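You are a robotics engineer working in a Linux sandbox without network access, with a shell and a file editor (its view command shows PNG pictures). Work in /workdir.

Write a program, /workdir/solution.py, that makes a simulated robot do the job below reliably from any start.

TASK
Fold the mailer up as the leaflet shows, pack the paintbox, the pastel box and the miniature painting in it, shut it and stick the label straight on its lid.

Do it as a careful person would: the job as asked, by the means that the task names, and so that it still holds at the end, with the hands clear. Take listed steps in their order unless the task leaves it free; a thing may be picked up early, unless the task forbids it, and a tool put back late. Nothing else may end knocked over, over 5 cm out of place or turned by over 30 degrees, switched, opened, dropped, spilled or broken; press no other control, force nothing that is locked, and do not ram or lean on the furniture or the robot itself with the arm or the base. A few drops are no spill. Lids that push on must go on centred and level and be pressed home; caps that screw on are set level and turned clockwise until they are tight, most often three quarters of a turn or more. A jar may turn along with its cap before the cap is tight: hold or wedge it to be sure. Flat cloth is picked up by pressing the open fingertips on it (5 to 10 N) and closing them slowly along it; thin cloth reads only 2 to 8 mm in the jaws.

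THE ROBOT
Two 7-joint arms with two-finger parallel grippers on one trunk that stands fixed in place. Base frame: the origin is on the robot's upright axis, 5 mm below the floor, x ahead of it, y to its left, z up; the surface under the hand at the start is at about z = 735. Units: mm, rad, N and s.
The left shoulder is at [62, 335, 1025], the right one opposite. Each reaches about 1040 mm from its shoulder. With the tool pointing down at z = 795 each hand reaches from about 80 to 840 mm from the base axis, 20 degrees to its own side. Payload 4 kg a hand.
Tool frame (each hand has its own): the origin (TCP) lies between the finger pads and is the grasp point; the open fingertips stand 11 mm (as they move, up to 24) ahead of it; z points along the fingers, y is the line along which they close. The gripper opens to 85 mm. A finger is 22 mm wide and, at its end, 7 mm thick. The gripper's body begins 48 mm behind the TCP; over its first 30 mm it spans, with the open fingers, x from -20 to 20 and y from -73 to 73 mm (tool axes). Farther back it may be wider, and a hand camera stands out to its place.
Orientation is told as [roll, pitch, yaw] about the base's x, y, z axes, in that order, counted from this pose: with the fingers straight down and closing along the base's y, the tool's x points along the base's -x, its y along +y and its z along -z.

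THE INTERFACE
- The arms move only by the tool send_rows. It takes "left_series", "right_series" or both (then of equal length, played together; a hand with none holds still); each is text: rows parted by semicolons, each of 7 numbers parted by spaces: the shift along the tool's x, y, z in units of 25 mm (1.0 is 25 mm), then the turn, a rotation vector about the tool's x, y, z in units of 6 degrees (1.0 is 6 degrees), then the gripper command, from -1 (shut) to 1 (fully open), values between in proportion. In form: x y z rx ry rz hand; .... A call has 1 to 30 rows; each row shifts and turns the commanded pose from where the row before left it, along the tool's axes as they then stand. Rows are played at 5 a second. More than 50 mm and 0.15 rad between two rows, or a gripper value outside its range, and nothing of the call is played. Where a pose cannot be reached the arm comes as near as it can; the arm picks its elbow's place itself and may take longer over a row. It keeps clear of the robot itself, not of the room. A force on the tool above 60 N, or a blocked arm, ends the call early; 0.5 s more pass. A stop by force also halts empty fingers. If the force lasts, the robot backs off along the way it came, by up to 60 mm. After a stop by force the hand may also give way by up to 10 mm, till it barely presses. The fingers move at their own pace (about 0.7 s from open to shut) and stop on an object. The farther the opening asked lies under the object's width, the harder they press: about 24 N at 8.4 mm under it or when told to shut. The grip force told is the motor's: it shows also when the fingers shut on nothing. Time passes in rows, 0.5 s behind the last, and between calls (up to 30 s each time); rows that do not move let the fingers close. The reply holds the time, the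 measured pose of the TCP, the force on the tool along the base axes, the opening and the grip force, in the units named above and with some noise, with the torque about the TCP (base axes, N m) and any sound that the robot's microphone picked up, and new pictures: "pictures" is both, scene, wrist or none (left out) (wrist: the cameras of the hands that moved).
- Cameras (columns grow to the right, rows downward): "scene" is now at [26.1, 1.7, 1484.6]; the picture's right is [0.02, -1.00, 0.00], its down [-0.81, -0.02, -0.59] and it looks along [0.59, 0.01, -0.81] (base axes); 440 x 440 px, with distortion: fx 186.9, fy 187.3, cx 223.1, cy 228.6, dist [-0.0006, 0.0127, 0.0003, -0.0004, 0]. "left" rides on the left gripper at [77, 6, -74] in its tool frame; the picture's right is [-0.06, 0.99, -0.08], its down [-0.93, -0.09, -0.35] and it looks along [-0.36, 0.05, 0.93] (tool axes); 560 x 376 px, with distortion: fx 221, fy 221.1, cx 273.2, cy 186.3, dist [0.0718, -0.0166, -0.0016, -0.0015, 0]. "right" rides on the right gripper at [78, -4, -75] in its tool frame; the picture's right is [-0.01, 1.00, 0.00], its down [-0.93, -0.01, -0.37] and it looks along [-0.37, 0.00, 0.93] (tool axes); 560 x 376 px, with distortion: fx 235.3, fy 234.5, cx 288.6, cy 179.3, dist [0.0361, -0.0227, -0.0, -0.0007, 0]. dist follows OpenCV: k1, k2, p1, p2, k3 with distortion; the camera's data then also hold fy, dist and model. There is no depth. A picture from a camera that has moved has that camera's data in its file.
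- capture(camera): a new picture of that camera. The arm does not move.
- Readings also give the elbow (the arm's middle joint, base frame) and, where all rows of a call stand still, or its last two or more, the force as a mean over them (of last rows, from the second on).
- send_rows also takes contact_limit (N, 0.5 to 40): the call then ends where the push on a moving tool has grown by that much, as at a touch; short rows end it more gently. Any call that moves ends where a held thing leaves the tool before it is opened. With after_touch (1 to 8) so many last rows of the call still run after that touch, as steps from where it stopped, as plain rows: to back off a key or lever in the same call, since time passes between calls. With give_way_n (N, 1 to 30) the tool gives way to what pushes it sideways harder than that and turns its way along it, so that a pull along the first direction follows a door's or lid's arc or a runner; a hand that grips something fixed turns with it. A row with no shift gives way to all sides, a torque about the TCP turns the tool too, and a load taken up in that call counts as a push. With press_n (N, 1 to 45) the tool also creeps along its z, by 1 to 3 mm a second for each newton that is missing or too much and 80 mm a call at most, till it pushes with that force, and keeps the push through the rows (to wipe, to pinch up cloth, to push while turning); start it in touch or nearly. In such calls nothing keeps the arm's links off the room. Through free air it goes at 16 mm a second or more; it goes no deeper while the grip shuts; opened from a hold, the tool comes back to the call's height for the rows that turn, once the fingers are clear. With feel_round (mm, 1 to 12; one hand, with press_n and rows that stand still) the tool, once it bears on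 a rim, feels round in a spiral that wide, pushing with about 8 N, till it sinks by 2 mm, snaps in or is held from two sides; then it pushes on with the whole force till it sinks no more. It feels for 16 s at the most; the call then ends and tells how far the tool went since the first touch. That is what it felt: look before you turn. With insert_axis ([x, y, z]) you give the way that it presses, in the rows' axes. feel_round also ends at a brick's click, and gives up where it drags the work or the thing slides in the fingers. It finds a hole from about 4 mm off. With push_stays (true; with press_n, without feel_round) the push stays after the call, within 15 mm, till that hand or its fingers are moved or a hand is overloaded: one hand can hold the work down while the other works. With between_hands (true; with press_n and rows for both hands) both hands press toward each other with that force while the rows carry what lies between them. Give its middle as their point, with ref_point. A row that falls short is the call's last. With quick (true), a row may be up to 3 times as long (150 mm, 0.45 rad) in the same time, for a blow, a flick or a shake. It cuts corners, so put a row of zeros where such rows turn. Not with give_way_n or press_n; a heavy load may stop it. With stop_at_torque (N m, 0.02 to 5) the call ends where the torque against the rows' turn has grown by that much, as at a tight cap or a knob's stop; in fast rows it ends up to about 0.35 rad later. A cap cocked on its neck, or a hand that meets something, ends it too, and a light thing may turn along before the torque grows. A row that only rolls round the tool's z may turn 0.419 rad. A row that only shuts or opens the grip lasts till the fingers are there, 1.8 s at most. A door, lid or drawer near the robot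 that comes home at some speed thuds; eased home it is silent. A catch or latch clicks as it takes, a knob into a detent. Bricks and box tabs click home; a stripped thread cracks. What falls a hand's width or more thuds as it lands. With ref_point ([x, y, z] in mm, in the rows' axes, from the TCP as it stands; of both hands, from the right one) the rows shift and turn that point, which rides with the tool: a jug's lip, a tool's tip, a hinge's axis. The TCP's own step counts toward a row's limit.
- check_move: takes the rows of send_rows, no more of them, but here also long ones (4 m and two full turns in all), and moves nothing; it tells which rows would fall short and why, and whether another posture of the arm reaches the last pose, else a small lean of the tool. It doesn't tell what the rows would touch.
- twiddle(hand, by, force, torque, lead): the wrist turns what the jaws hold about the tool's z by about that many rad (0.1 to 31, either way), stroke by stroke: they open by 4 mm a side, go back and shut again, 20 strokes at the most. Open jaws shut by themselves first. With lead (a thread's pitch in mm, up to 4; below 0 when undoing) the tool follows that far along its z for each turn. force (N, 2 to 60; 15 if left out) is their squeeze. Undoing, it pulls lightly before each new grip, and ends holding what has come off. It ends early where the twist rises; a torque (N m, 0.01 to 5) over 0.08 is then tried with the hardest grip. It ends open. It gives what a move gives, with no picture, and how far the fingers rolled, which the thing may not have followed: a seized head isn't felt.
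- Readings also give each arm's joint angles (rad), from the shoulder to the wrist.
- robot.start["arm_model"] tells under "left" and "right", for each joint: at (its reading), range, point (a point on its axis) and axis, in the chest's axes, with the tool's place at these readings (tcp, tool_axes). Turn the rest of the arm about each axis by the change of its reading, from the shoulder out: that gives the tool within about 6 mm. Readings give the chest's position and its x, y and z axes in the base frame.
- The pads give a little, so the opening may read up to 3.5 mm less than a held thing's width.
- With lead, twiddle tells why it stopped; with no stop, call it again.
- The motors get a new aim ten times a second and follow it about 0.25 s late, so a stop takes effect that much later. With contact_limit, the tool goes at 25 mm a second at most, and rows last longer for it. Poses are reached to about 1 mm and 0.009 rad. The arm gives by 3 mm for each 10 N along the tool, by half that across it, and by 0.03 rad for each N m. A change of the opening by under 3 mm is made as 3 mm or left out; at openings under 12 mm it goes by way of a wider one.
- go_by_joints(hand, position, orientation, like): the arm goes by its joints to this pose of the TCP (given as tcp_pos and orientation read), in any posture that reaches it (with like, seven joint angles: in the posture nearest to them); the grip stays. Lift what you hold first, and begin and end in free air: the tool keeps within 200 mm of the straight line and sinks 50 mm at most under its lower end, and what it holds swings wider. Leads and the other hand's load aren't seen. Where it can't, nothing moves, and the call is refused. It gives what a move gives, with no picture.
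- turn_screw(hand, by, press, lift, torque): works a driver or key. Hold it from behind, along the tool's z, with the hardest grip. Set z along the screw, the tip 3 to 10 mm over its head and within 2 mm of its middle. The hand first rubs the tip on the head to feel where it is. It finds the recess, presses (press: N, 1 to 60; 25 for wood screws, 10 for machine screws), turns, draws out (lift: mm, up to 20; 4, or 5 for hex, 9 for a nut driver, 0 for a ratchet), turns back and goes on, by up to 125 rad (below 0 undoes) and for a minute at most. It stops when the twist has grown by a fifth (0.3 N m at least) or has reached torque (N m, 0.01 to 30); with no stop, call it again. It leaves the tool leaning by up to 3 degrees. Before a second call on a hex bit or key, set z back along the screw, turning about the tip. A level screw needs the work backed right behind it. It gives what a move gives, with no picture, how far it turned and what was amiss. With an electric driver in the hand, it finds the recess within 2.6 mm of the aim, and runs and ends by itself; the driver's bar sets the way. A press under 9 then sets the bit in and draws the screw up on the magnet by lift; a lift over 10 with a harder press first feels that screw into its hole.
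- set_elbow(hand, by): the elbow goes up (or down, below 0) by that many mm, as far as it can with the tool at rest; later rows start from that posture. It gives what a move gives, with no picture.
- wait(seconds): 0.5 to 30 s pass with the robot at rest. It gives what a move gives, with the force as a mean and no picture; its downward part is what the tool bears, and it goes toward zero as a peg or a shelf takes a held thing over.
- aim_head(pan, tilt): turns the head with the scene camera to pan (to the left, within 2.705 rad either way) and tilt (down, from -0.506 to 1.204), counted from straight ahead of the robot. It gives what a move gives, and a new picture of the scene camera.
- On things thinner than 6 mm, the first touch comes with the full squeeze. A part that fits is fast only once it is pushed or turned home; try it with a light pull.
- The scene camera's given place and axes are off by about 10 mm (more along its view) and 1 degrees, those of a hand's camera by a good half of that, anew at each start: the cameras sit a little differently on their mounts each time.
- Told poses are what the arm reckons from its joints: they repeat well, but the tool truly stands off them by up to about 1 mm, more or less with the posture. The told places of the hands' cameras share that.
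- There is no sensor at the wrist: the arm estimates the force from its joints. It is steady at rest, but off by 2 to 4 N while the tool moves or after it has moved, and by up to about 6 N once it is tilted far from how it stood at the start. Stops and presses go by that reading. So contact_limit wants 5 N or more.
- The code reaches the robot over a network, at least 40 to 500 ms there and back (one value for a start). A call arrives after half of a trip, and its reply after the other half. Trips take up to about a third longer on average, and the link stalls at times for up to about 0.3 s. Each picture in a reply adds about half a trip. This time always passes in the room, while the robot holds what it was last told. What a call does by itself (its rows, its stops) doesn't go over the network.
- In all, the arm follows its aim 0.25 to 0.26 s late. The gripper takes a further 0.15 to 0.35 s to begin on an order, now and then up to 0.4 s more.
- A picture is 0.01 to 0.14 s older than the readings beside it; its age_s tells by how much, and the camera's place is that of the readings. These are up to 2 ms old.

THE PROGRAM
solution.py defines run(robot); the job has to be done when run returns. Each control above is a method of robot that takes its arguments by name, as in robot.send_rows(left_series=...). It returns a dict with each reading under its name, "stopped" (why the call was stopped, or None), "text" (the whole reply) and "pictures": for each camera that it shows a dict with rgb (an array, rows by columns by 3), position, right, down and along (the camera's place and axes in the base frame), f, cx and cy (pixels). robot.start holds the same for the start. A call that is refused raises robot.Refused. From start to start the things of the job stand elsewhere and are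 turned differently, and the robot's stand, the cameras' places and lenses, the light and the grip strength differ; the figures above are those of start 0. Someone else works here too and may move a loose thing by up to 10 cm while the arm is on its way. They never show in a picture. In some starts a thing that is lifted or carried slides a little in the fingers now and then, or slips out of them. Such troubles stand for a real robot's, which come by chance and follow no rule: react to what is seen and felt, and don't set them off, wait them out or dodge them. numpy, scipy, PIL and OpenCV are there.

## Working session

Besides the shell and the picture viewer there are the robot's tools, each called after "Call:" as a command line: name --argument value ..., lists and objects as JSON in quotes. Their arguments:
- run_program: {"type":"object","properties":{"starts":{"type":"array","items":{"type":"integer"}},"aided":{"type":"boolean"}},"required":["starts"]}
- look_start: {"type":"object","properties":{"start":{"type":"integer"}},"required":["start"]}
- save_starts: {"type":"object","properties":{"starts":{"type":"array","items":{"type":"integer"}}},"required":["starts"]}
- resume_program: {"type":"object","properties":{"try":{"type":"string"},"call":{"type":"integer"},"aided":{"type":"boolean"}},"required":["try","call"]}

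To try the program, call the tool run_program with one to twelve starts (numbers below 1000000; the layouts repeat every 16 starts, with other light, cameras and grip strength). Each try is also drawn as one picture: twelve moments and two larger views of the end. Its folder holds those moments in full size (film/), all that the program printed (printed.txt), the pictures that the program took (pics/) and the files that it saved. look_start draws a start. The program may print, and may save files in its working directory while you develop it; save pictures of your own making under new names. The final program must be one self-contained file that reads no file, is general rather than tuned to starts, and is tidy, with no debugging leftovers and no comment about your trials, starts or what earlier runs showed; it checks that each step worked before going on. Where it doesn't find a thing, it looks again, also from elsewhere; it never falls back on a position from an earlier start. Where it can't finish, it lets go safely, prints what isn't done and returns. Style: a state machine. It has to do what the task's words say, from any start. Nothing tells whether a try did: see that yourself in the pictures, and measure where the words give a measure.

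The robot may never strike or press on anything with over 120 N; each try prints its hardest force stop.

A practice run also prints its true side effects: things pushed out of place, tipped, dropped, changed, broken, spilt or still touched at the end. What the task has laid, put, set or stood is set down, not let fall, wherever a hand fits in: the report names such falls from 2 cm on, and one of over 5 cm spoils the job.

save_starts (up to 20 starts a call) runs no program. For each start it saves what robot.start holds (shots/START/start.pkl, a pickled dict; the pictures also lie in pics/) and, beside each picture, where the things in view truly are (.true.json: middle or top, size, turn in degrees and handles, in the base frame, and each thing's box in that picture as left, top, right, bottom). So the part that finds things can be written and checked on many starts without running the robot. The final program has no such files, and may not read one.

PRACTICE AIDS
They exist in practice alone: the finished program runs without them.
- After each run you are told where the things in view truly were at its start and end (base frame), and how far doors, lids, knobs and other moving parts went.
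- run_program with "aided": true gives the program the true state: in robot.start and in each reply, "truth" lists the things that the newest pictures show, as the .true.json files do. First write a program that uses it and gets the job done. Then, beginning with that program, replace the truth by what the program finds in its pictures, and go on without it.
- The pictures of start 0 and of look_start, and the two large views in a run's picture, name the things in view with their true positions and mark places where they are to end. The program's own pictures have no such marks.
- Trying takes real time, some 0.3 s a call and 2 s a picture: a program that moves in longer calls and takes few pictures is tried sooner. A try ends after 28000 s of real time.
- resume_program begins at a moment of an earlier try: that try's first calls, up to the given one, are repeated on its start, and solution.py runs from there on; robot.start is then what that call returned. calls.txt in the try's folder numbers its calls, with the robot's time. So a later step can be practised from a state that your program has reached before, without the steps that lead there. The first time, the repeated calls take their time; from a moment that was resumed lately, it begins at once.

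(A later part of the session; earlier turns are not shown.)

```bash
cd /workdir; ls dev dev/src; wc -l dev/src/*; cat dev/src/a_geometry.py
```

```text
dev:
cam.py
crop.py
dry.py
dry2.py
ed.py
fake.py
fake2.py
g.sh
jt.py
kin.py
layouts.pkl
lg.sh
lib.py
lib0.py
lib1.py
mk.sh
mont.py
src
steps.py

dev/src:
a_geometry.py
b_arm.py
c_rig.py
d_mailer.py
e_vision.py
f_survey.py
g_moves.py
h_plan.py
j_job.py
z_dev.py
  180 dev/src/a_geometry.py
  164 dev/src/b_arm.py
  209 dev/src/c_rig.py
  152 dev/src/d_mailer.py
  151 dev/src/e_vision.py
  211 dev/src/f_survey.py
  201 dev/src/g_moves.py
  136 dev/src/h_plan.py
  434 dev/src/j_job.py
   81 dev/src/z_dev.py
 1919 total
"""Fold a mailer from its flat blank, pack three things in it, shut it and label it.

Lengths are in mm, forces in N, joint angles in rad and all other angles in degrees.
The mailer's frame lies on the table under the middle of its base, with y toward the lid.
A side is +1 (right) or -1 (left), for the hands and for the mailer alike.
"""
from enum import Enum
from functools import partial
from itertools import pairwise, product, takewhile
from typing import Callable, NamedTuple

import cv2
import numpy as np
from scipy import ndimage
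from scipy.optimize import least_squares
from scipy.spatial import KDTree
from scipy.spatial.transform import Rotation

RIGHT, LEFT = 1, -1
SIDES = (RIGHT, LEFT)


class Trouble(Exception):
    """A step did not work out."""


# ---------------------------------------------------------------- geometry

X, Y, Z = np.eye(3)


def vec(*values):
    return np.array(values, float)


def sind(angle):
    return np.sin(np.radians(angle))


def cosd(angle):
    return np.cos(np.radians(angle))


def wrapped(angle, period=360):
    return (angle + period / 2) % period - period / 2


def length(v):
    return np.linalg.norm(v, axis=-1)


def unit(v):
    return v / np.linalg.norm(v, axis=-1, keepdims=True)


def turn(axis, angle):
    x, y, z = unit(axis)
    cross = np.array([[0, -z, y], [z, 0, -x], [-y, x, 0]])
    return np.eye(3) + sind(angle) * cross + (1 - cosd(angle)) * cross @ cross


def rotation_vector(R):
    axis = np.stack([R[..., 2, 1] - R[..., 1, 2], R[..., 0, 2] - R[..., 2, 0], R[..., 1, 0] - R[..., 0, 1]], -1) / 2
    sine = length(axis) + 1e-12
    return axis * (np.arctan2(sine, (np.trace(R, axis1=-2, axis2=-1) - 1) / 2) / sine)[..., None]


def tool_axes(along, across):
    """Axes of a tool whose fingers point along one direction, with its camera toward the other."""
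    z = unit(along)
    x = unit(across - z * (across @ z))
    return np.column_stack([x, np.cross(z, x), z])


def tip_lead(opening):
    """How far the fingertips stand ahead of the TCP."""
    return np.sqrt(57.5 ** 2 - (opening / 2 - 5.7) ** 2) - 33.2


class Pose(NamedTuple):
    """A hand's TCP, tool axes and opening."""
    p: np.ndarray
    R: np.ndarray
    g: float

    @property
    def tip(self):
        return self.p + self.R[:, 2] * tip_lead(self.g)

    @property
    def lowest(self):
        return self.tip[2] - 11 * abs(self.R[2, 0]) - (self.g / 2 + 5.5) * abs(self.R[2, 1])

    def moved(self, *shift):
        return self._replace(p=self.p + np.ravel(shift))

    def raised(self, height):
        return self.moved(0, 0, height)

    def resting(self, height):
        return self.raised(height - self.lowest)

    def backed(self, distance):
        return self.moved(-distance * self.R[:, 2])

    def opened(self, opening):
        return self._replace(g=opening)

    def swung(self, centre, R):
        return Pose(centre + R @ (self.p - centre), R @ self.R, self.g)


def tip_at(point, R, opening, offset=(0, 0, 0)):
    """The pose that has the middle of its fingertips, plus an offset in tool axes, at a point."""
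    return Pose(vec(*point) - R @ (Z * tip_lead(opening) + offset), R, opening)


def steps_between(a, b, stride, swing):
    angle = Rotation.from_matrix(a.R.T @ b.R).magnitude()
    return int(max(1, np.ceil(length(b.p - a.p) / stride), np.ceil(angle / swing)))


def between(a, b, steps):
    shares = np.arange(1, steps + 1) / steps
    turns = Rotation.from_rotvec(np.outer(shares, Rotation.from_matrix(a.R.T @ b.R).as_rotvec())).as_matrix()
    return [Pose(a.p + (b.p - a.p) * u, a.R @ S, a.g + (b.g - a.g) * u) for u, S in zip(shares, turns)]


def filled_in(path, stride=45, swing=0.14):
    return path[:1] + [pose for a, b in pairwise(path) for pose in between(a, b, steps_between(a, b, stride, swing))]


class Frame(NamedTuple):
    o: np.ndarray
    R: np.ndarray

    @property
    def yaw(self):
        return np.degrees(np.arctan2(self.R[1, 0], self.R[0, 0]))

    def point(self, local):
        return self.o + np.asarray(local) @ self.R.T

    def local(self, point):
        return (point - self.o) @ self.R

    def times(self, inner):
        return Frame(self.point(inner.o), self.R @ inner.R)

    def pose(self, local):
        return Pose(self.point(local.p), self.R @ local.R, local.g)

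    def path(self, poses):
        return [self.pose(pose) for pose in poses]


def level_frame(x, y, z, yaw):
    return Frame(vec(x, y, z), turn(Z, yaw))


class Block(NamedTuple):
    """A box-shaped obstacle, by two opposite corners in a frame."""
    frame: Frame
    low: tuple
    high: tuple

    def corners(self):
        return self.frame.point(list(product(*zip(self.low, self.high))))


def clearance(centres, radii, blocks):
    """The gap from each ball to the nearest block."""
    gaps = np.full(centres.shape[:-1], np.inf)
    for frame, low, high in blocks:
        local = frame.local(centres)
        beyond = np.maximum(local - high, low - local)
        gaps = np.minimum(gaps, length(np.maximum(beyond, 0)) + np.minimum(beyond.max(-1), 0))
    return gaps - radii
```

```bash
cd /workdir; cat dev/src/c_rig.py
```

```text
# ---------------------------------------------------------------- the robot

TOOL_DOWN = np.diag([-1.0, 1.0, -1.0])
NAMES = {RIGHT: "right", LEFT: "left"}
BODY_PARTS = [((-130, -480, -1000), (160, 480, -285)), ((-110, -50, -285), (-10, 50, 420)), ((-120, -110, 400), (70, 110, 560))]


class Rig:
    """The robot: plays paths given in the base frame, and keeps the newest readings."""

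    def __init__(self, robot):
        self.robot = robot
        self.readings = dict(robot.start)
        self.clicks = 0
        self.chest = Frame(vec(*robot.start["chest position"]), np.array(robot.start["chest axes"]).T)
        self.hands = {side: Hand(self, side) for side in SIDES}

    def call(self, control, **arguments):
        try:
            reply = getattr(self.robot, control)(**arguments)
        except self.robot.Refused as refusal:
            raise Trouble(f"{control} was refused: {refusal}") from None
        self.readings.update(reply)
        self.clicks += reply["text"].count("click")
        return reply

    def wait(self, seconds):
        self.call("wait", seconds=seconds)

    def picture(self, camera):
        return self.call("capture", camera=camera)["pictures"][camera]

    def play(self, paths, stride=45, swing=0.14, settle=0, **limits):
        """Move hands together along equally long paths, by at most a stride and a swing for each row."""
        rows = {hand: [] for hand in paths}
        for stage in zip(*(pairwise([hand.aim, *path]) for hand, path in paths.items())):
            steps = max(steps_between(a, b, stride, swing) for a, b in stage)
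            for hand, (a, b) in zip(paths, stage):
                rows[hand] += between(a, b, steps)
        rows = {hand: poses + poses[-1:] * settle for hand, poses in rows.items()}
        while any(rows.values()):
            series = {f"{hand.name}_series": ";".join(self.row(a, b) for a, b in pairwise([hand.aim, *poses[:30]]))
                      for hand, poses in rows.items()}
            reply = self.call("send_rows", **series, **limits)
            if reply["stopped"] or "out of reach" in reply["text"]:
                return self.resume(reply, rows, stride, swing)
            for hand, poses in rows.items():
                hand.aim, rows[hand] = poses[:30][-1], poses[30:]

    def resume(self, reply, rows, stride, swing):
        """Go on after a stop that only tells of card leaving the fingers; any other stop is a trouble."""
        reason = reply["stopped"] or "a pose is out of reach"
        if "held thing left" not in reason:
            for hand in self.hands.values() if reply["stopped"] else rows:
                hand.synchronise()
            raise Trouble(reason)
        played = int(reason.split("row ")[1].split()[0].strip(":")) - 1
        left = len(next(iter(rows.values()))) - played
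        rest = {hand: rows[hand][played:] if hand in rows else [hand.aim] * left for hand in self.hands.values()}
        for hand in rest:
            hand.synchronise()
        self.play(rest, stride * 1.05, swing * 1.03)

    @staticmethod
    def row(a, b):
        values = (*(b.p - a.p) @ a.R / 25, *np.degrees(rotation_vector(a.R.T @ b.R)) / 6, np.clip(b.g / 42.5 - 1, -1, 1))
        return " ".join(f"{value:.6f}" for value in values)


class Hand:
    """One arm with its gripper. Its aim is the commanded pose, from which it lags under a load."""

    def __init__(self, rig, side):
        self.rig, self.side, self.name = rig, side, NAMES[side]
        self.arm = Arm(rig.readings["arm_model"][self.name], rig.chest, side)
        self.body = [Block(rig.chest, low, high) for low, high in BODY_PARTS]
        self.body += [Block(rig.chest, (10, y - 52, -285), (114, y + 52, top)) for y, top in ((-side * 335, -90), (side * 335, 120))]
        self.aim = self.pose
        self.load = NO_LOAD

    def read(self, what):
        return np.array(self.rig.readings[f"{self.name}_{what}"], float)

    @property
    def pose(self):
        R = Rotation.from_euler("xyz", self.read("orientation")).as_matrix() @ TOOL_DOWN
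        return Pose(self.read("tcp_pos"), R, float(np.clip(self.read("opening"), 0, 85)))

    @property
    def joints(self):
        return self.read("joint angles")

    def tool_balls(self):
        return np.vstack([hand_balls(self.pose.g), self.load])

    def balls(self):
        centres, radii = self.arm.balls(self.joints[None], self.tool_balls())
        return centres[0], radii

    def around(self, blocks):
        return Surroundings(self.body + blocks, *self.rig.hands[-self.side].balls())

    def synchronise(self):
        self.aim = self.pose.opened(self.aim.g)

    def move(self, path, **pace):
        self.rig.play({self: path}, **pace)

    def grip(self, opening):
        """Drive the fingers to an opening, and tell the one that they reach."""
        self.move([self.aim.opened(opening)], settle=4)
        return self.pose.g

    def lead(self, force):
        """How far the aim has to lead the tool for it to push with a force."""
        return self.arm.compliance(self.joints) @ force

    def pressing(self, path, force):
        """The aims with which the tool follows a close-set path while it pushes with a force."""
        q, aims = self.joints[None], []
        for pose in path:
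            q = self.arm.solve(q, pose, 3)[0]
            aims.append(pose.moved(self.arm.compliance(q[0]) @ force))
        return aims

    def push(self):
        """The force with which the tool pushes, from how far it lags."""
        return np.linalg.solve(self.arm.compliance(self.joints), self.aim.p - self.pose.p)

    def relax(self):
        self.move([self.pose.opened(self.aim.g)], stride=8)

    def feel(self, direction, reach):
        """Step in a direction until the tool is held up, and return the pose of the first touch."""
        self.synchronise()
        start = self.aim
        for distance in np.arange(2.5, reach + 2.5, 2.5):
            self.move([start.moved(direction * distance)], settle=1)
            travel = (self.pose.p - start.p) @ direction
            if distance - travel > 1.5:
                return start.moved(direction * travel)
        raise Trouble("the finger met nothing where it should have")

    def bear(self, pose, limit, rounds=7):
        """Push on toward a pose against a springy load, with no more than a limit of force."""
        self.move([pose], stride=5)
        for _ in range(rounds):
            lead = self.aim.p - pose.p + 0.7 * (pose.p - self.pose.p)
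            force = length(np.linalg.solve(self.arm.compliance(self.joints), lead))
            self.move([pose.moved(lead * limit / max(force, limit))], stride=4, settle=3)

    def best_ease(self, path):
        return self.arm.options(filled_in(path, 60, 0.25), self.joints, Surroundings(self.body))[1].max(initial=-9)

    def easiest(self, paths, blocks):
        """The path that best suits the arm and keeps clear of some blocks, with a liking for the earlier ones."""
        def merit(path):
            return min(self.best_ease(path), 0.3 + clearance(*swept_balls(path), blocks).min() / 50)

        best = (-np.inf, 0)
        for k, path in enumerate(paths):
            if best[0] < 1 - 0.1 * k:
                best = max(best, (merit(path) - 0.1 * k, k))
        return paths[best[1]]

    def reach(self, path, blocks):
        """Go through free air to the first pose of a path, in a posture that suits all of it."""
        around, rows = self.around(blocks), filled_in(path)
        straight = filled_in([self.aim.opened(self.pose.g), path[0]])
        gaps = around.gaps(*swept_balls(straight, self.load))
        is_free = (gaps >= np.minimum(np.minimum(gaps[0], gaps[-1]) - 3, Router.MARGIN)).all()
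        direct = self.arm.ease(self.joints[None], straight + rows, around)[0] if is_free else -np.inf
        if direct < 0.7:
            postures, ease = self.arm.options(rows, self.joints, around)
            merit = ease - 0.1 - 0.08 * abs(postures - self.joints).max(1)
            for k in np.argsort(-merit)[:4]:
                if ease[k] > -0.1 and merit[k] > direct and self.travel(postures[k], around):
                    break
            else:
                if direct < -0.1:
                    raise Trouble(f"the {self.name} arm has no free way to where it is needed")
        self.move(path[:1], settle=1)
        self.synchronise()

    def stand_aside(self, blocks):
        """Take the whole arm out of the head camera's view and the other arm's way."""
        pose = Pose(vec(170, -self.side * 670, 1060), tool_axes(-Z, turn(Z, self.side * 40) @ X), self.aim.g)
        if length(self.pose.p - pose.p) > 20:
            postures = self.arm.postures(pose, vec(self.side * 1.2, 0, 0, 1.7, 0, 1.4, self.side * 2))
            if not self.travel(postures[abs(postures[:, [2, 4]]).sum(1).argmin()], self.around(blocks)):
                self.reach([pose], blocks)

    def travel(self, goal, around):
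        router = Router(self.arm, self.tool_balls(), around, self.joints, goal)
        way = router.search()
        if way is None:
            return False
        for q in [q for a, b in pairwise([self.joints, *way]) for q in router.legs(a, b)]:
            (tcp,), (R,), _, _ = self.arm.forward(q[None])
            orientation = Rotation.from_matrix(R @ TOOL_DOWN).as_euler("xyz")
            reply = self.rig.call("go_by_joints", hand=self.name, position=tcp.tolist(), orientation=orientation.tolist(),
                                  like=q.tolist())
            for hand in self.rig.hands.values() if reply["stopped"] else [self]:
                hand.synchronise()
            if reply["stopped"]:
                raise Trouble(reply["stopped"])
        return True
```

```bash
cd /workdir; cat dev/src/j_job.py | head -420
```

```text
# ---------------------------------------------------------------- the job

class State(Enum):
    SURVEY = "finding the mailer, the table and the label"
    CALIBRATE = "measuring the cameras against the blank"
    PLAN = "choosing where to work"
    MAKE_ROOM = "moving the goods out of the blank's way"
    ALIGN_BLANK = "sliding the blank into reach"
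    RAISE_FRONT = "raising the front wall"
    RAISE_BACK = "raising the back wall"
    CREASE_BACK = "creasing the back wall"
    CREASE_FRONT = "creasing the front wall"
    ALIGN_RIGHT = "sliding the mailer to the right hand"
    RIGHT_EARS = "folding the right ears in"
    RIGHT_SIDE = "rolling and locking the right side"
    ALIGN_LEFT = "sliding the mailer to the left hand"
    LEFT_EARS = "folding the left ears in"
    LEFT_SIDE = "rolling and locking the left side"
    ALIGN_TRAY = "sliding the mailer to where it is shut"
    PACK_PAINTING = "packing the miniature painting"
    PACK_PASTELS = "packing the pastel box"
    PACK_PAINTBOX = "packing the paintbox"
    FIRST_WING = "creasing the lid's first wing"
    SECOND_WING = "creasing the lid's second wing"
    CREASE_TUCK = "creasing the tuck flap"
    SHUT = "shutting the lid"
    PEEL = "peeling the label off"
    LAY = "laying the label on the lid"
    SMOOTH = "pressing the label down"
    FINISH = "taking the hands away"


ATTEMPTS = 4
USUAL_TABLE_HEIGHT = 730
WALL_CREASES = [FRONT, BACK, LID] + [(EAR, side, wall) for side in SIDES for wall in (FRONT, BACK)]
LID_CREASES = [BACK, LID, TUCK, (WING, RIGHT), (WING, LEFT)]


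def require(condition, complaint):
    if not condition:
        raise Trouble(complaint)


class Job:
    """The state machine. Each state checks its own result, and is taken up again after a trouble."""

    def __init__(self, robot):
        self.rig = Rig(robot)
        self.hands = self.rig.hands
        self.mounts = {camera: np.zeros(7) for camera in ("scene", *NAMES.values())}
        self.mailer = self.table = self.label = self.places = self.label_grip = None
        self.items, self.holds, self.carried = {}, {}, {}
        self.stack_height = CARD

    def run(self):
        states, failures = list(State), 0
        while states and failures < ATTEMPTS:
            try:
                self.step(states[0])
                states, failures = states[1:], 0
            except Trouble as trouble:
                print(f"Trouble while {states[0].value}: {trouble}")
                failures += 1
                self.let_go(finally_=failures == ATTEMPTS)
        print("Not done: " + "; ".join(state.value for state in states) if states else "The mailer is packed, shut and labelled.")

    def step(self, state):
        action, *arguments = {
            State.SURVEY: [self.survey],
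            State.CALIBRATE: [self.calibrate],
            State.PLAN: [self.plan],
            State.MAKE_ROOM: [self.make_room],
            State.ALIGN_BLANK: [self.align, WALLS],
            State.RAISE_FRONT: [self.raise_front],
            State.RAISE_BACK: [self.raise_back],
            State.CREASE_BACK: [self.crease_back],
            State.CREASE_FRONT: [self.crease_front],
            State.ALIGN_RIGHT: [self.align, RIGHT_SIDE],
        }[state]
        action(*arguments)

    def let_go(self, finally_):
        for side in SIDES:
            try:
                self.withdraw(side)
            except Trouble as trouble:
                print(f"Trouble while letting go: {trouble}")

    # ---- getting about

    def fixtures(self):
        return self.table.fixtures() + self.label.feeder()

    def blocks(self):
        return [self.table.top(), *self.fixtures(), *self.mailer.blocks(), *(item.block() for item in self.items.values())]

    def nearer_side(self, point):
        return min(SIDES, key=lambda side: length(point - self.hands[side].arm.shoulder))

    def approach(self, side, path):
        """Bring a hand to the start of a path in the mailer's frame."""
        self.withdraw(side)
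        self.hands[side].reach(self.mailer.frame.path(path), self.blocks())

    def follow(self, side, path, **pace):
        self.holds.setdefault(side, "working")
        self.hands[side].move(self.mailer.frame.path(path), **pace)

    def withdraw(self, side):
        """Take a hand off whatever it works on, back along its fingers."""
        hand, hold = self.hands[side], self.holds.pop(side, None)
        if hold:
            hand.relax()
            if hold == "gripping":
                hand.grip(hand.pose.g + 18)
            hand.move([hand.aim.backed(70)], stride=20)

    def stand_aside(self, side):
        self.withdraw(side)
        self.hands[side].stand_aside(self.blocks())

    def pin(self, side, pose, force):
        """Hold the mailer down with a fingertip."""
        hand, down = self.hands[side], self.mailer.frame.pose(pose)
        if self.holds.get(side) != "pinning" or length(hand.pose.p - down.p) > 12:
            self.approach(side, [pose.raised(60), pose])
            self.follow(side, [pose.raised(6)])
            self.follow(side, [pose], stride=4)
            hand.move([down.moved(hand.lead(-force * Z))], stride=4, settle=2)
            self.holds[side] = "pinning"
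        require(hand.push()[2] < -0.6 * force, "the fingertip does not bear on the mailer")

    # ---- looking

    def view(self, camera):
        picture = self.rig.picture(camera)
        centres, radii = zip(*(hand.balls() for hand in self.hands.values()))
        return View(picture, self.mounts[camera], np.vstack(centres), np.concatenate(radii))

    def look(self, side, eye, target, heading=None):
        """Take a picture of a target with a hand's camera, from an eye point or as near to it as suits the arm."""
        def pose_for(angle):
            R = tool_axes(target - eye, turn(Z, angle) @ X) @ turn(Y, 16)
            return Pose(eye - R @ vec(78, 0, -75), R, hand.aim.g)

        self.withdraw(side)
        hand = self.hands[side]
        to_shoulder = (hand.arm.shoulder - eye) * (1, 1, 0)
        eye = eye + unit(to_shoulder) * (length(to_shoulder) - np.clip(length(to_shoulder), 380, 520)) * 0.7
        heading = Frame(hand.aim.p, hand.aim.R).yaw if heading is None else side * heading
        hand.reach(hand.easiest([[pose_for(heading - side * away)] for away in (0, 25, -25, 60, 110)], self.blocks()), self.blocks())
        self.rig.wait(0.5)
        return self.view(hand.name)

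    def mailer_views(self, side):
        upright = level_frame(*self.mailer.frame.o, np.clip(wrapped(self.mailer.frame.yaw + 90), -45, 45) - 90)
        target = self.mailer.frame.point((0, 45, 40))
        return [self.look(side, upright.point(eye), target) for eye in ((side * 230, -10, 300), (side * 150, -110, 360))]

    def inspect(self, side, creases=(), doubts=()):
        """Look at the mailer with a hand, and find where it lies and how some creases stand; doubts are other folds to try."""
        for _ in range(3):
            views = self.mailer_views(side)
            fits = (fit_mailer(views, self.mailer.bent(doubt), creases) for doubt in ({}, *doubts))
            score, best = max(((agreement(views, fit), fit) for fit in fits), key=lambda entry: entry[0])
            if score > 0.55:
                self.mailer = best
                return
            for away in SIDES:
                self.stand_aside(away)
            self.mailer = find_mailer(self.view("scene"), self.mailer, range(-45, 46, 3))
        raise Trouble("the mailer does not look as it should")

    def search_item(self, name, view, middle, half_size, grain):
        plan = Plan(view, middle + Z * ITEM_HEIGHT, half_size, grain)
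        hidden = mailer_cover(plan, view.eye, self.mailer)
        hidden |= plan.cover(cast(block.corners(), view.eye, plan.corner[2]) for block in self.table.leaflet[1:]
                             if block.corners()[:, 2].max() < view.eye[2])
        return find_item(name, plan, plan.seen & (self.table.inside(plan.points) > 0) & ~grown(hidden, 1))

    def spot_items(self, names):
        """Find goods roughly with the head camera, or failing that with a hand's camera over the table."""
        for side in SIDES:
            self.stand_aside(side)
        scene = self.view("scene")
        for name in names:
            item = self.search_item(name, scene, self.table.frame.o, (460, 720), 4)
            for x, y in product((-180, 20), (400, 130, -130, -400)):
                spot = self.table.frame.point((x, y, 0))
                item = item or self.search_item(name, self.look_down(spot, 330), spot, (250, 250), 3)
            require(item, f"the {name} is nowhere to be seen")
            self.items[name] = item

    def look_down(self, spot, height):
        side = self.nearer_side(spot)
        self.stand_aside(-side)
        return self.look(side, spot + Z * height, spot)

    def measure_item(self, name):
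        for _ in range(3):
            view = self.look_down(self.items[name].frame.o, 240)
            item = self.search_item(name, view, self.items[name].frame.o, (180, 180), 2.5)
            if item:
                item = item.shifted(*fit_edges([view], lambda values: item.shifted(*values), vec(8, 8, 5, 4, 3), (14, 7, 4)))
                is_in_the_middle = length(item.frame.o - self.items[name].frame.o) < 60
                self.items[name] = item
                if is_in_the_middle:
                    return item
            else:
                self.spot_items([name])
        raise Trouble(f"the {name} could not be made out")

    # ---- getting ready

    def survey(self):
        room = [Block(level_frame(0, 0, 0, 0), (near, -1000, 0), (1500, 1000, top)) for near, top in ((150, 830), (680, 1020))]
        for hand in self.hands.values():
            hand.stand_aside(room)
        self.rig.call("aim_head", pan=0, tilt=0.92)
        self.rig.wait(0.5)
        scene = self.view("scene")
        blank = find_mailer(scene, Mailer(level_frame(540, 0, USUAL_TABLE_HEIGHT, 0), {}), range(0, 360, 3))
        self.mailer = fit_level([scene], blank, (15, 15, 4), (3, 2.5))
        require(agreement([scene], self.mailer) > 0.4, "no flat blank is to be seen")
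        self.table = find_table(scene, self.mailer)
        self.label = find_label(scene, self.mailer, self.table)

    def calibrate(self):
        """Feel the table's height, and find from pictures of the blank how each camera really sits."""
        scene, views = self.view("scene"), {}
        target = self.mailer.frame.point((0, 70, 0))
        near = self.nearer_side(self.mailer.frame.o)
        for side in (-near, near):
            self.stand_aside(-side)
            views[NAMES[side]] = [self.look(side, target + vec(0, -side * aside, 330), target, heading)
                                  for aside, heading in ((70, -30), (-70, 60), (70, 150))]
        hand, above = self.hands[near], tip_at(self.mailer.frame.o + Z * 35, tool_axes(-Z, near * Y), 0)
        hand.reach([above.raised(60), above.raised(-60)], self.blocks())
        self.holds[near] = "working"
        hand.move([above], settle=1)
        blank = self.mailer.shifted(0, 0, 0, hand.feel(-Z, 60).lowest - CARD - self.mailer.frame.o[2])
        self.withdraw(near)

        def shape(values):
            for (camera, pictures), error in zip(views.items(), values[3:].reshape(2, 7)):
                self.mounts[camera] = error
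                for view in pictures:
                    view.mount(error)
            return blank.shifted(*values[:3])

        def scene_shape(error):
            scene.mount(error)
            return self.mailer

        pictures = sum(views.values(), [])
        self.mailer = shape(fit_edges(pictures, shape, vec(30, 30, 5, *[5, 5, 10, 0.7, 0.7, 0.7, 0.3] * 2), (22, 12, 7, 4, 2.5, 2.5)))
        require(agreement(pictures, self.mailer) > 0.7, "the hand cameras do not agree on the blank")
        self.mounts["scene"] = fit_edges([scene], scene_shape, vec(3, 3, 6, 0.3, 0.3, 0.3, 0.4), (8, 5, 3, 2))
        scene.mount(self.mounts["scene"])
        self.table = find_table(scene, self.mailer)
        self.label = fit_level([scene], find_label(scene, self.mailer, self.table), (8, 8, 4), (3, 2))

    def plan(self):
        self.spot_items(USUAL_HALF)
        places = []
        for stage in STAGES:
            near = (places[-1] if places else self.mailer).frame.o
            places.append(choose_place(stage, near, self.hands, self.table, self.fixtures()))
        self.places = places

    def floor_in_use(self):
        return needed_floor(self.mailer.frame, self.places, self.table, self.fixtures())

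    def make_room(self):
        floor = self.floor_in_use()
        for side in list(self.carried):
            self.put_aside(side, floor)
        for name in USUAL_HALF:
            if clearance(floor, 0, [self.items[name].block()]).min() < 35:
                self.put_aside(self.pick(name, tool_axes(-Z, X)), floor)

    def align(self, stage):
        """Slide the mailer to the place for a stage with two fingertips, a stroke at a time."""
        goal, is_flat = self.places[stage].frame, stage == WALLS
        for _ in range(9):
            self.inspect(self.nearer_side(self.mailer.frame.o), [] if is_flat else WALL_CREASES)
            start = self.mailer.frame
            swing = wrapped(goal.yaw - start.yaw)
            if length(goal.o - start.o) < 10 and abs(swing) < 3:
                return
            swing /= np.ceil(abs(swing) / 62 + 1e-6)
            way = sliding_way(start, goal, STAGES[stage], self.table, self.fixtures())
            across = unit(np.cross(start.point(TURNING_POINT), Z)) @ turn(Z, start.yaw + swing / 2)
            self.drag(list(takewhile(lambda frame: abs(wrapped(frame.yaw - start.yaw)) < abs(swing) + 1, way)),
                      {side: TURNING_POINT + side * 100 * across if is_flat else side * 160 * X for side in SIDES})
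        raise Trouble("the mailer does not slide to where it is needed")

    def drag(self, way, spots):
        paths = {}
        for side, hand in self.hands.items():
            paths[hand] = [dragging(frame.point(spots[side]), frame.point(spots[-side]), hand.arm.shoulder) for frame in way]
        for hand in sorted(paths, key=lambda hand: length(hand.pose.p - way[0].o)):
            self.withdraw(hand.side)
            hand.reach([paths[hand][0].raised(70), *paths[hand]], self.blocks())
        self.holds = dict.fromkeys(SIDES, "working")
        self.rig.play({hand: [path[0].raised(5)] for hand, path in paths.items()})
        pressed = {hand: hand.pressing(path, -14 * Z) for hand, path in paths.items()}
        self.rig.play({hand: path[:1] for hand, path in pressed.items()}, stride=4, settle=1)
        self.rig.play(pressed, stride=15, settle=2)
        self.rig.play({hand: [hand.pose.opened(0), hand.pose.opened(0).raised(8)] for hand in paths}, stride=6)
        for side in SIDES:
            self.withdraw(side)

    # ---- handling the goods

    def pick(self, name, R):
        """Take up an item with the tool's axes as given in its frame, or half a turn from that; returns the side."""
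        item = self.measure_item(name)
        side, width = self.nearer_side(item.frame.o), 2 * item.half[1]
        hand = self.hands[side]
        grips = [item.frame.pose(tip_at((0, 0, 6), turn(Z, yaw) @ R, width)).opened(min(width + 24, 85)) for yaw in (0, 180)]
        grips.sort(key=lambda grip: -grip.R[:, 0] @ hand.aim.R[:, 0])
        hover, grip = hand.easiest([[grip.raised(90), grip] for grip in grips], self.fixtures())
        hand.reach([hover, grip], self.blocks())
        self.holds[side] = "gripping"
        hand.move([grip.raised(22)])
        hand.move([grip], stride=5, contact_limit=10)
        require(36 < hand.grip(0) < 62, f"the fingers did not get hold of the {name}")
        hand.move([hand.aim.raised(90)], stride=20)
        require(hand.pose.g > 36, f"the {name} slipped out of the fingers")
        del self.holds[side], self.items[name]
        hand.load = np.array([(*(item.frame.point((x, 0, 18)) - grip.p) @ grip.R, 30) for x in (18 - item.half[0], 0, item.half[0] - 18)])
        self.carried[side] = name, item, grip.opened(0)
        return side

    def set_down(self, side, pose, spread):
        """Lower what a hand carries until it rests, at about a pose, and let go of it; returns how much higher it rests."""
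        hand, name = self.hands[side], self.carried[side][0]
        hand.move([pose.raised(7)], stride=20, settle=1)
        is_held = hand.pose.g > 36
        rest = hand.feel(-Z, 18) if is_held else pose
        del self.carried[side]
        hand.load, self.holds[side] = NO_LOAD, "working"
        require(is_held, f"the {name} slipped out of the fingers")
        hand.move([rest])
        hand.grip(hand.pose.g + spread)
        return rest.p[2] - pose.p[2]

    def put_aside(self, side, floor):
        hand, (name, item, grip) = self.hands[side], self.carried[side]
        others = self.fixtures() + [other.block() for other in self.items.values()]
        parked = free_spot(item, floor, self.table, others, hand.arm.shoulder)
        pose = grip.moved(parked.frame.o - item.frame.o)
        hand.reach([pose.raised(90), pose], self.blocks())
        self.items[name] = parked
        self.set_down(side, pose, 22)
        self.withdraw(side)

    # ---- folding

    def lift_edge(self, side, walk, onward):
        """Feel for the card's face and edge, and work the fingertips under it; the posture also suits the onward path."""
        hand, frame = self.hands[side], self.mailer.frame
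        self.approach(side, [walk.hover, *walk.path, *onward])
        self.follow(side, [walk.on_card.raised(6)], settle=1)
        error = Z * (frame.local(hand.feel(-Z, 14).p) - walk.on_card.p)
        before_edge = walk.at_edge.moved(error - 7 * walk.inward)
        self.follow(side, [walk.on_card.raised(12), before_edge.raised(12), before_edge.raised(0.8)], stride=20, settle=1)
        touch = hand.feel(frame.R @ walk.inward, 16)
        error = error + walk.inward * ((frame.local(touch.p) - walk.at_edge.p) @ walk.inward)
        self.follow(side, [pose.moved(error) for pose in walk.path], stride=4, swing=0.06)

    def raise_front(self):
        side = self.places[WALLS].side
        hand = self.hands[-side]
        self.pin(-side, rocking_pin(-side, 6), 34)
        self.inspect(side, [FRONT], [{FRONT: 25}])
        if self.mailer.angle(FRONT) < 18:
            raising = sweep(front_raising, 28, 66, 10)
            self.lift_edge(side, front_walk(side), raising)
            self.follow(-side, [rocking_pin(-side, rock).moved(self.mailer.frame.local(hand.aim.p) - rocking_pin(-side, 6).p)
                                for rock in (0, -9)], swing=0.07)
            self.follow(side, raising, stride=6, settle=1)
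            clear = front_raising(30).moved(0, -25, -5)
            self.follow(side, [front_raising(45), front_raising(30), clear, clear.raised(45)], stride=12)
            self.holds.pop(side)
            self.mailer = self.mailer.bent({FRONT: 30})
            self.inspect(side, [FRONT], [{FRONT: 0}])
        require(self.mailer.angle(FRONT) > 18, "the front wall still lies flat")

    def raise_back(self):
        side = self.places[WALLS].side
        self.pin(-side, middle_pin(-side), 36)
        self.inspect(side, [FRONT, BACK])
        raising = sweep(partial(back_raising, side), 10, 100, 4)
        self.lift_edge(side, tuck_walk(side), raising)
        self.follow(side, raising, stride=20, settle=1)
        self.follow(side, sweep(partial(back_raising, side), 94, 40, 9), stride=40)
        self.mailer = self.mailer.bent({BACK: 50})
        self.inspect(side, [FRONT, BACK, LID], [{BACK: angle} for angle in (0, 42, 58)])
        require(self.mailer.angle(BACK) > 25, "the back wall still lies flat")

    def crease_back(self):
        """Fold the back wall so far over that it springs back to upright."""
        side = self.places[WALLS].side
        self.pin(-side, flap_pin(-side), 45)
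        self.inspect(side, [FRONT, BACK, LID])
        raising = sweep(partial(back_raising, side), self.mailer.angle(BACK) - 10, 130, 8)
        pressing = [back_creasing(side, angle) for angle in (130, 138, 149)]
        self.approach(side, [raising[0].backed(70), *raising, *pressing])
        self.follow(side, raising, stride=30, settle=1)
        self.follow(side, pressing[:2], stride=15)
        self.hands[side].bear(self.mailer.frame.pose(pressing[-1]), 30)
        self.follow(side, [back_creasing(side, 135), back_creasing(side, 128), *sweep(partial(back_raising, side), 128, 70, 10)], stride=30)
        self.mailer = self.mailer.bent({BACK: 86})
        self.inspect(side, WALL_CREASES, [{BACK: angle} for angle in (70, 78, 94)])
        require(self.mailer.angle(BACK) > 80, "the back wall springs back too far")

    def crease_front(self):
        side = self.places[WALLS].side
```

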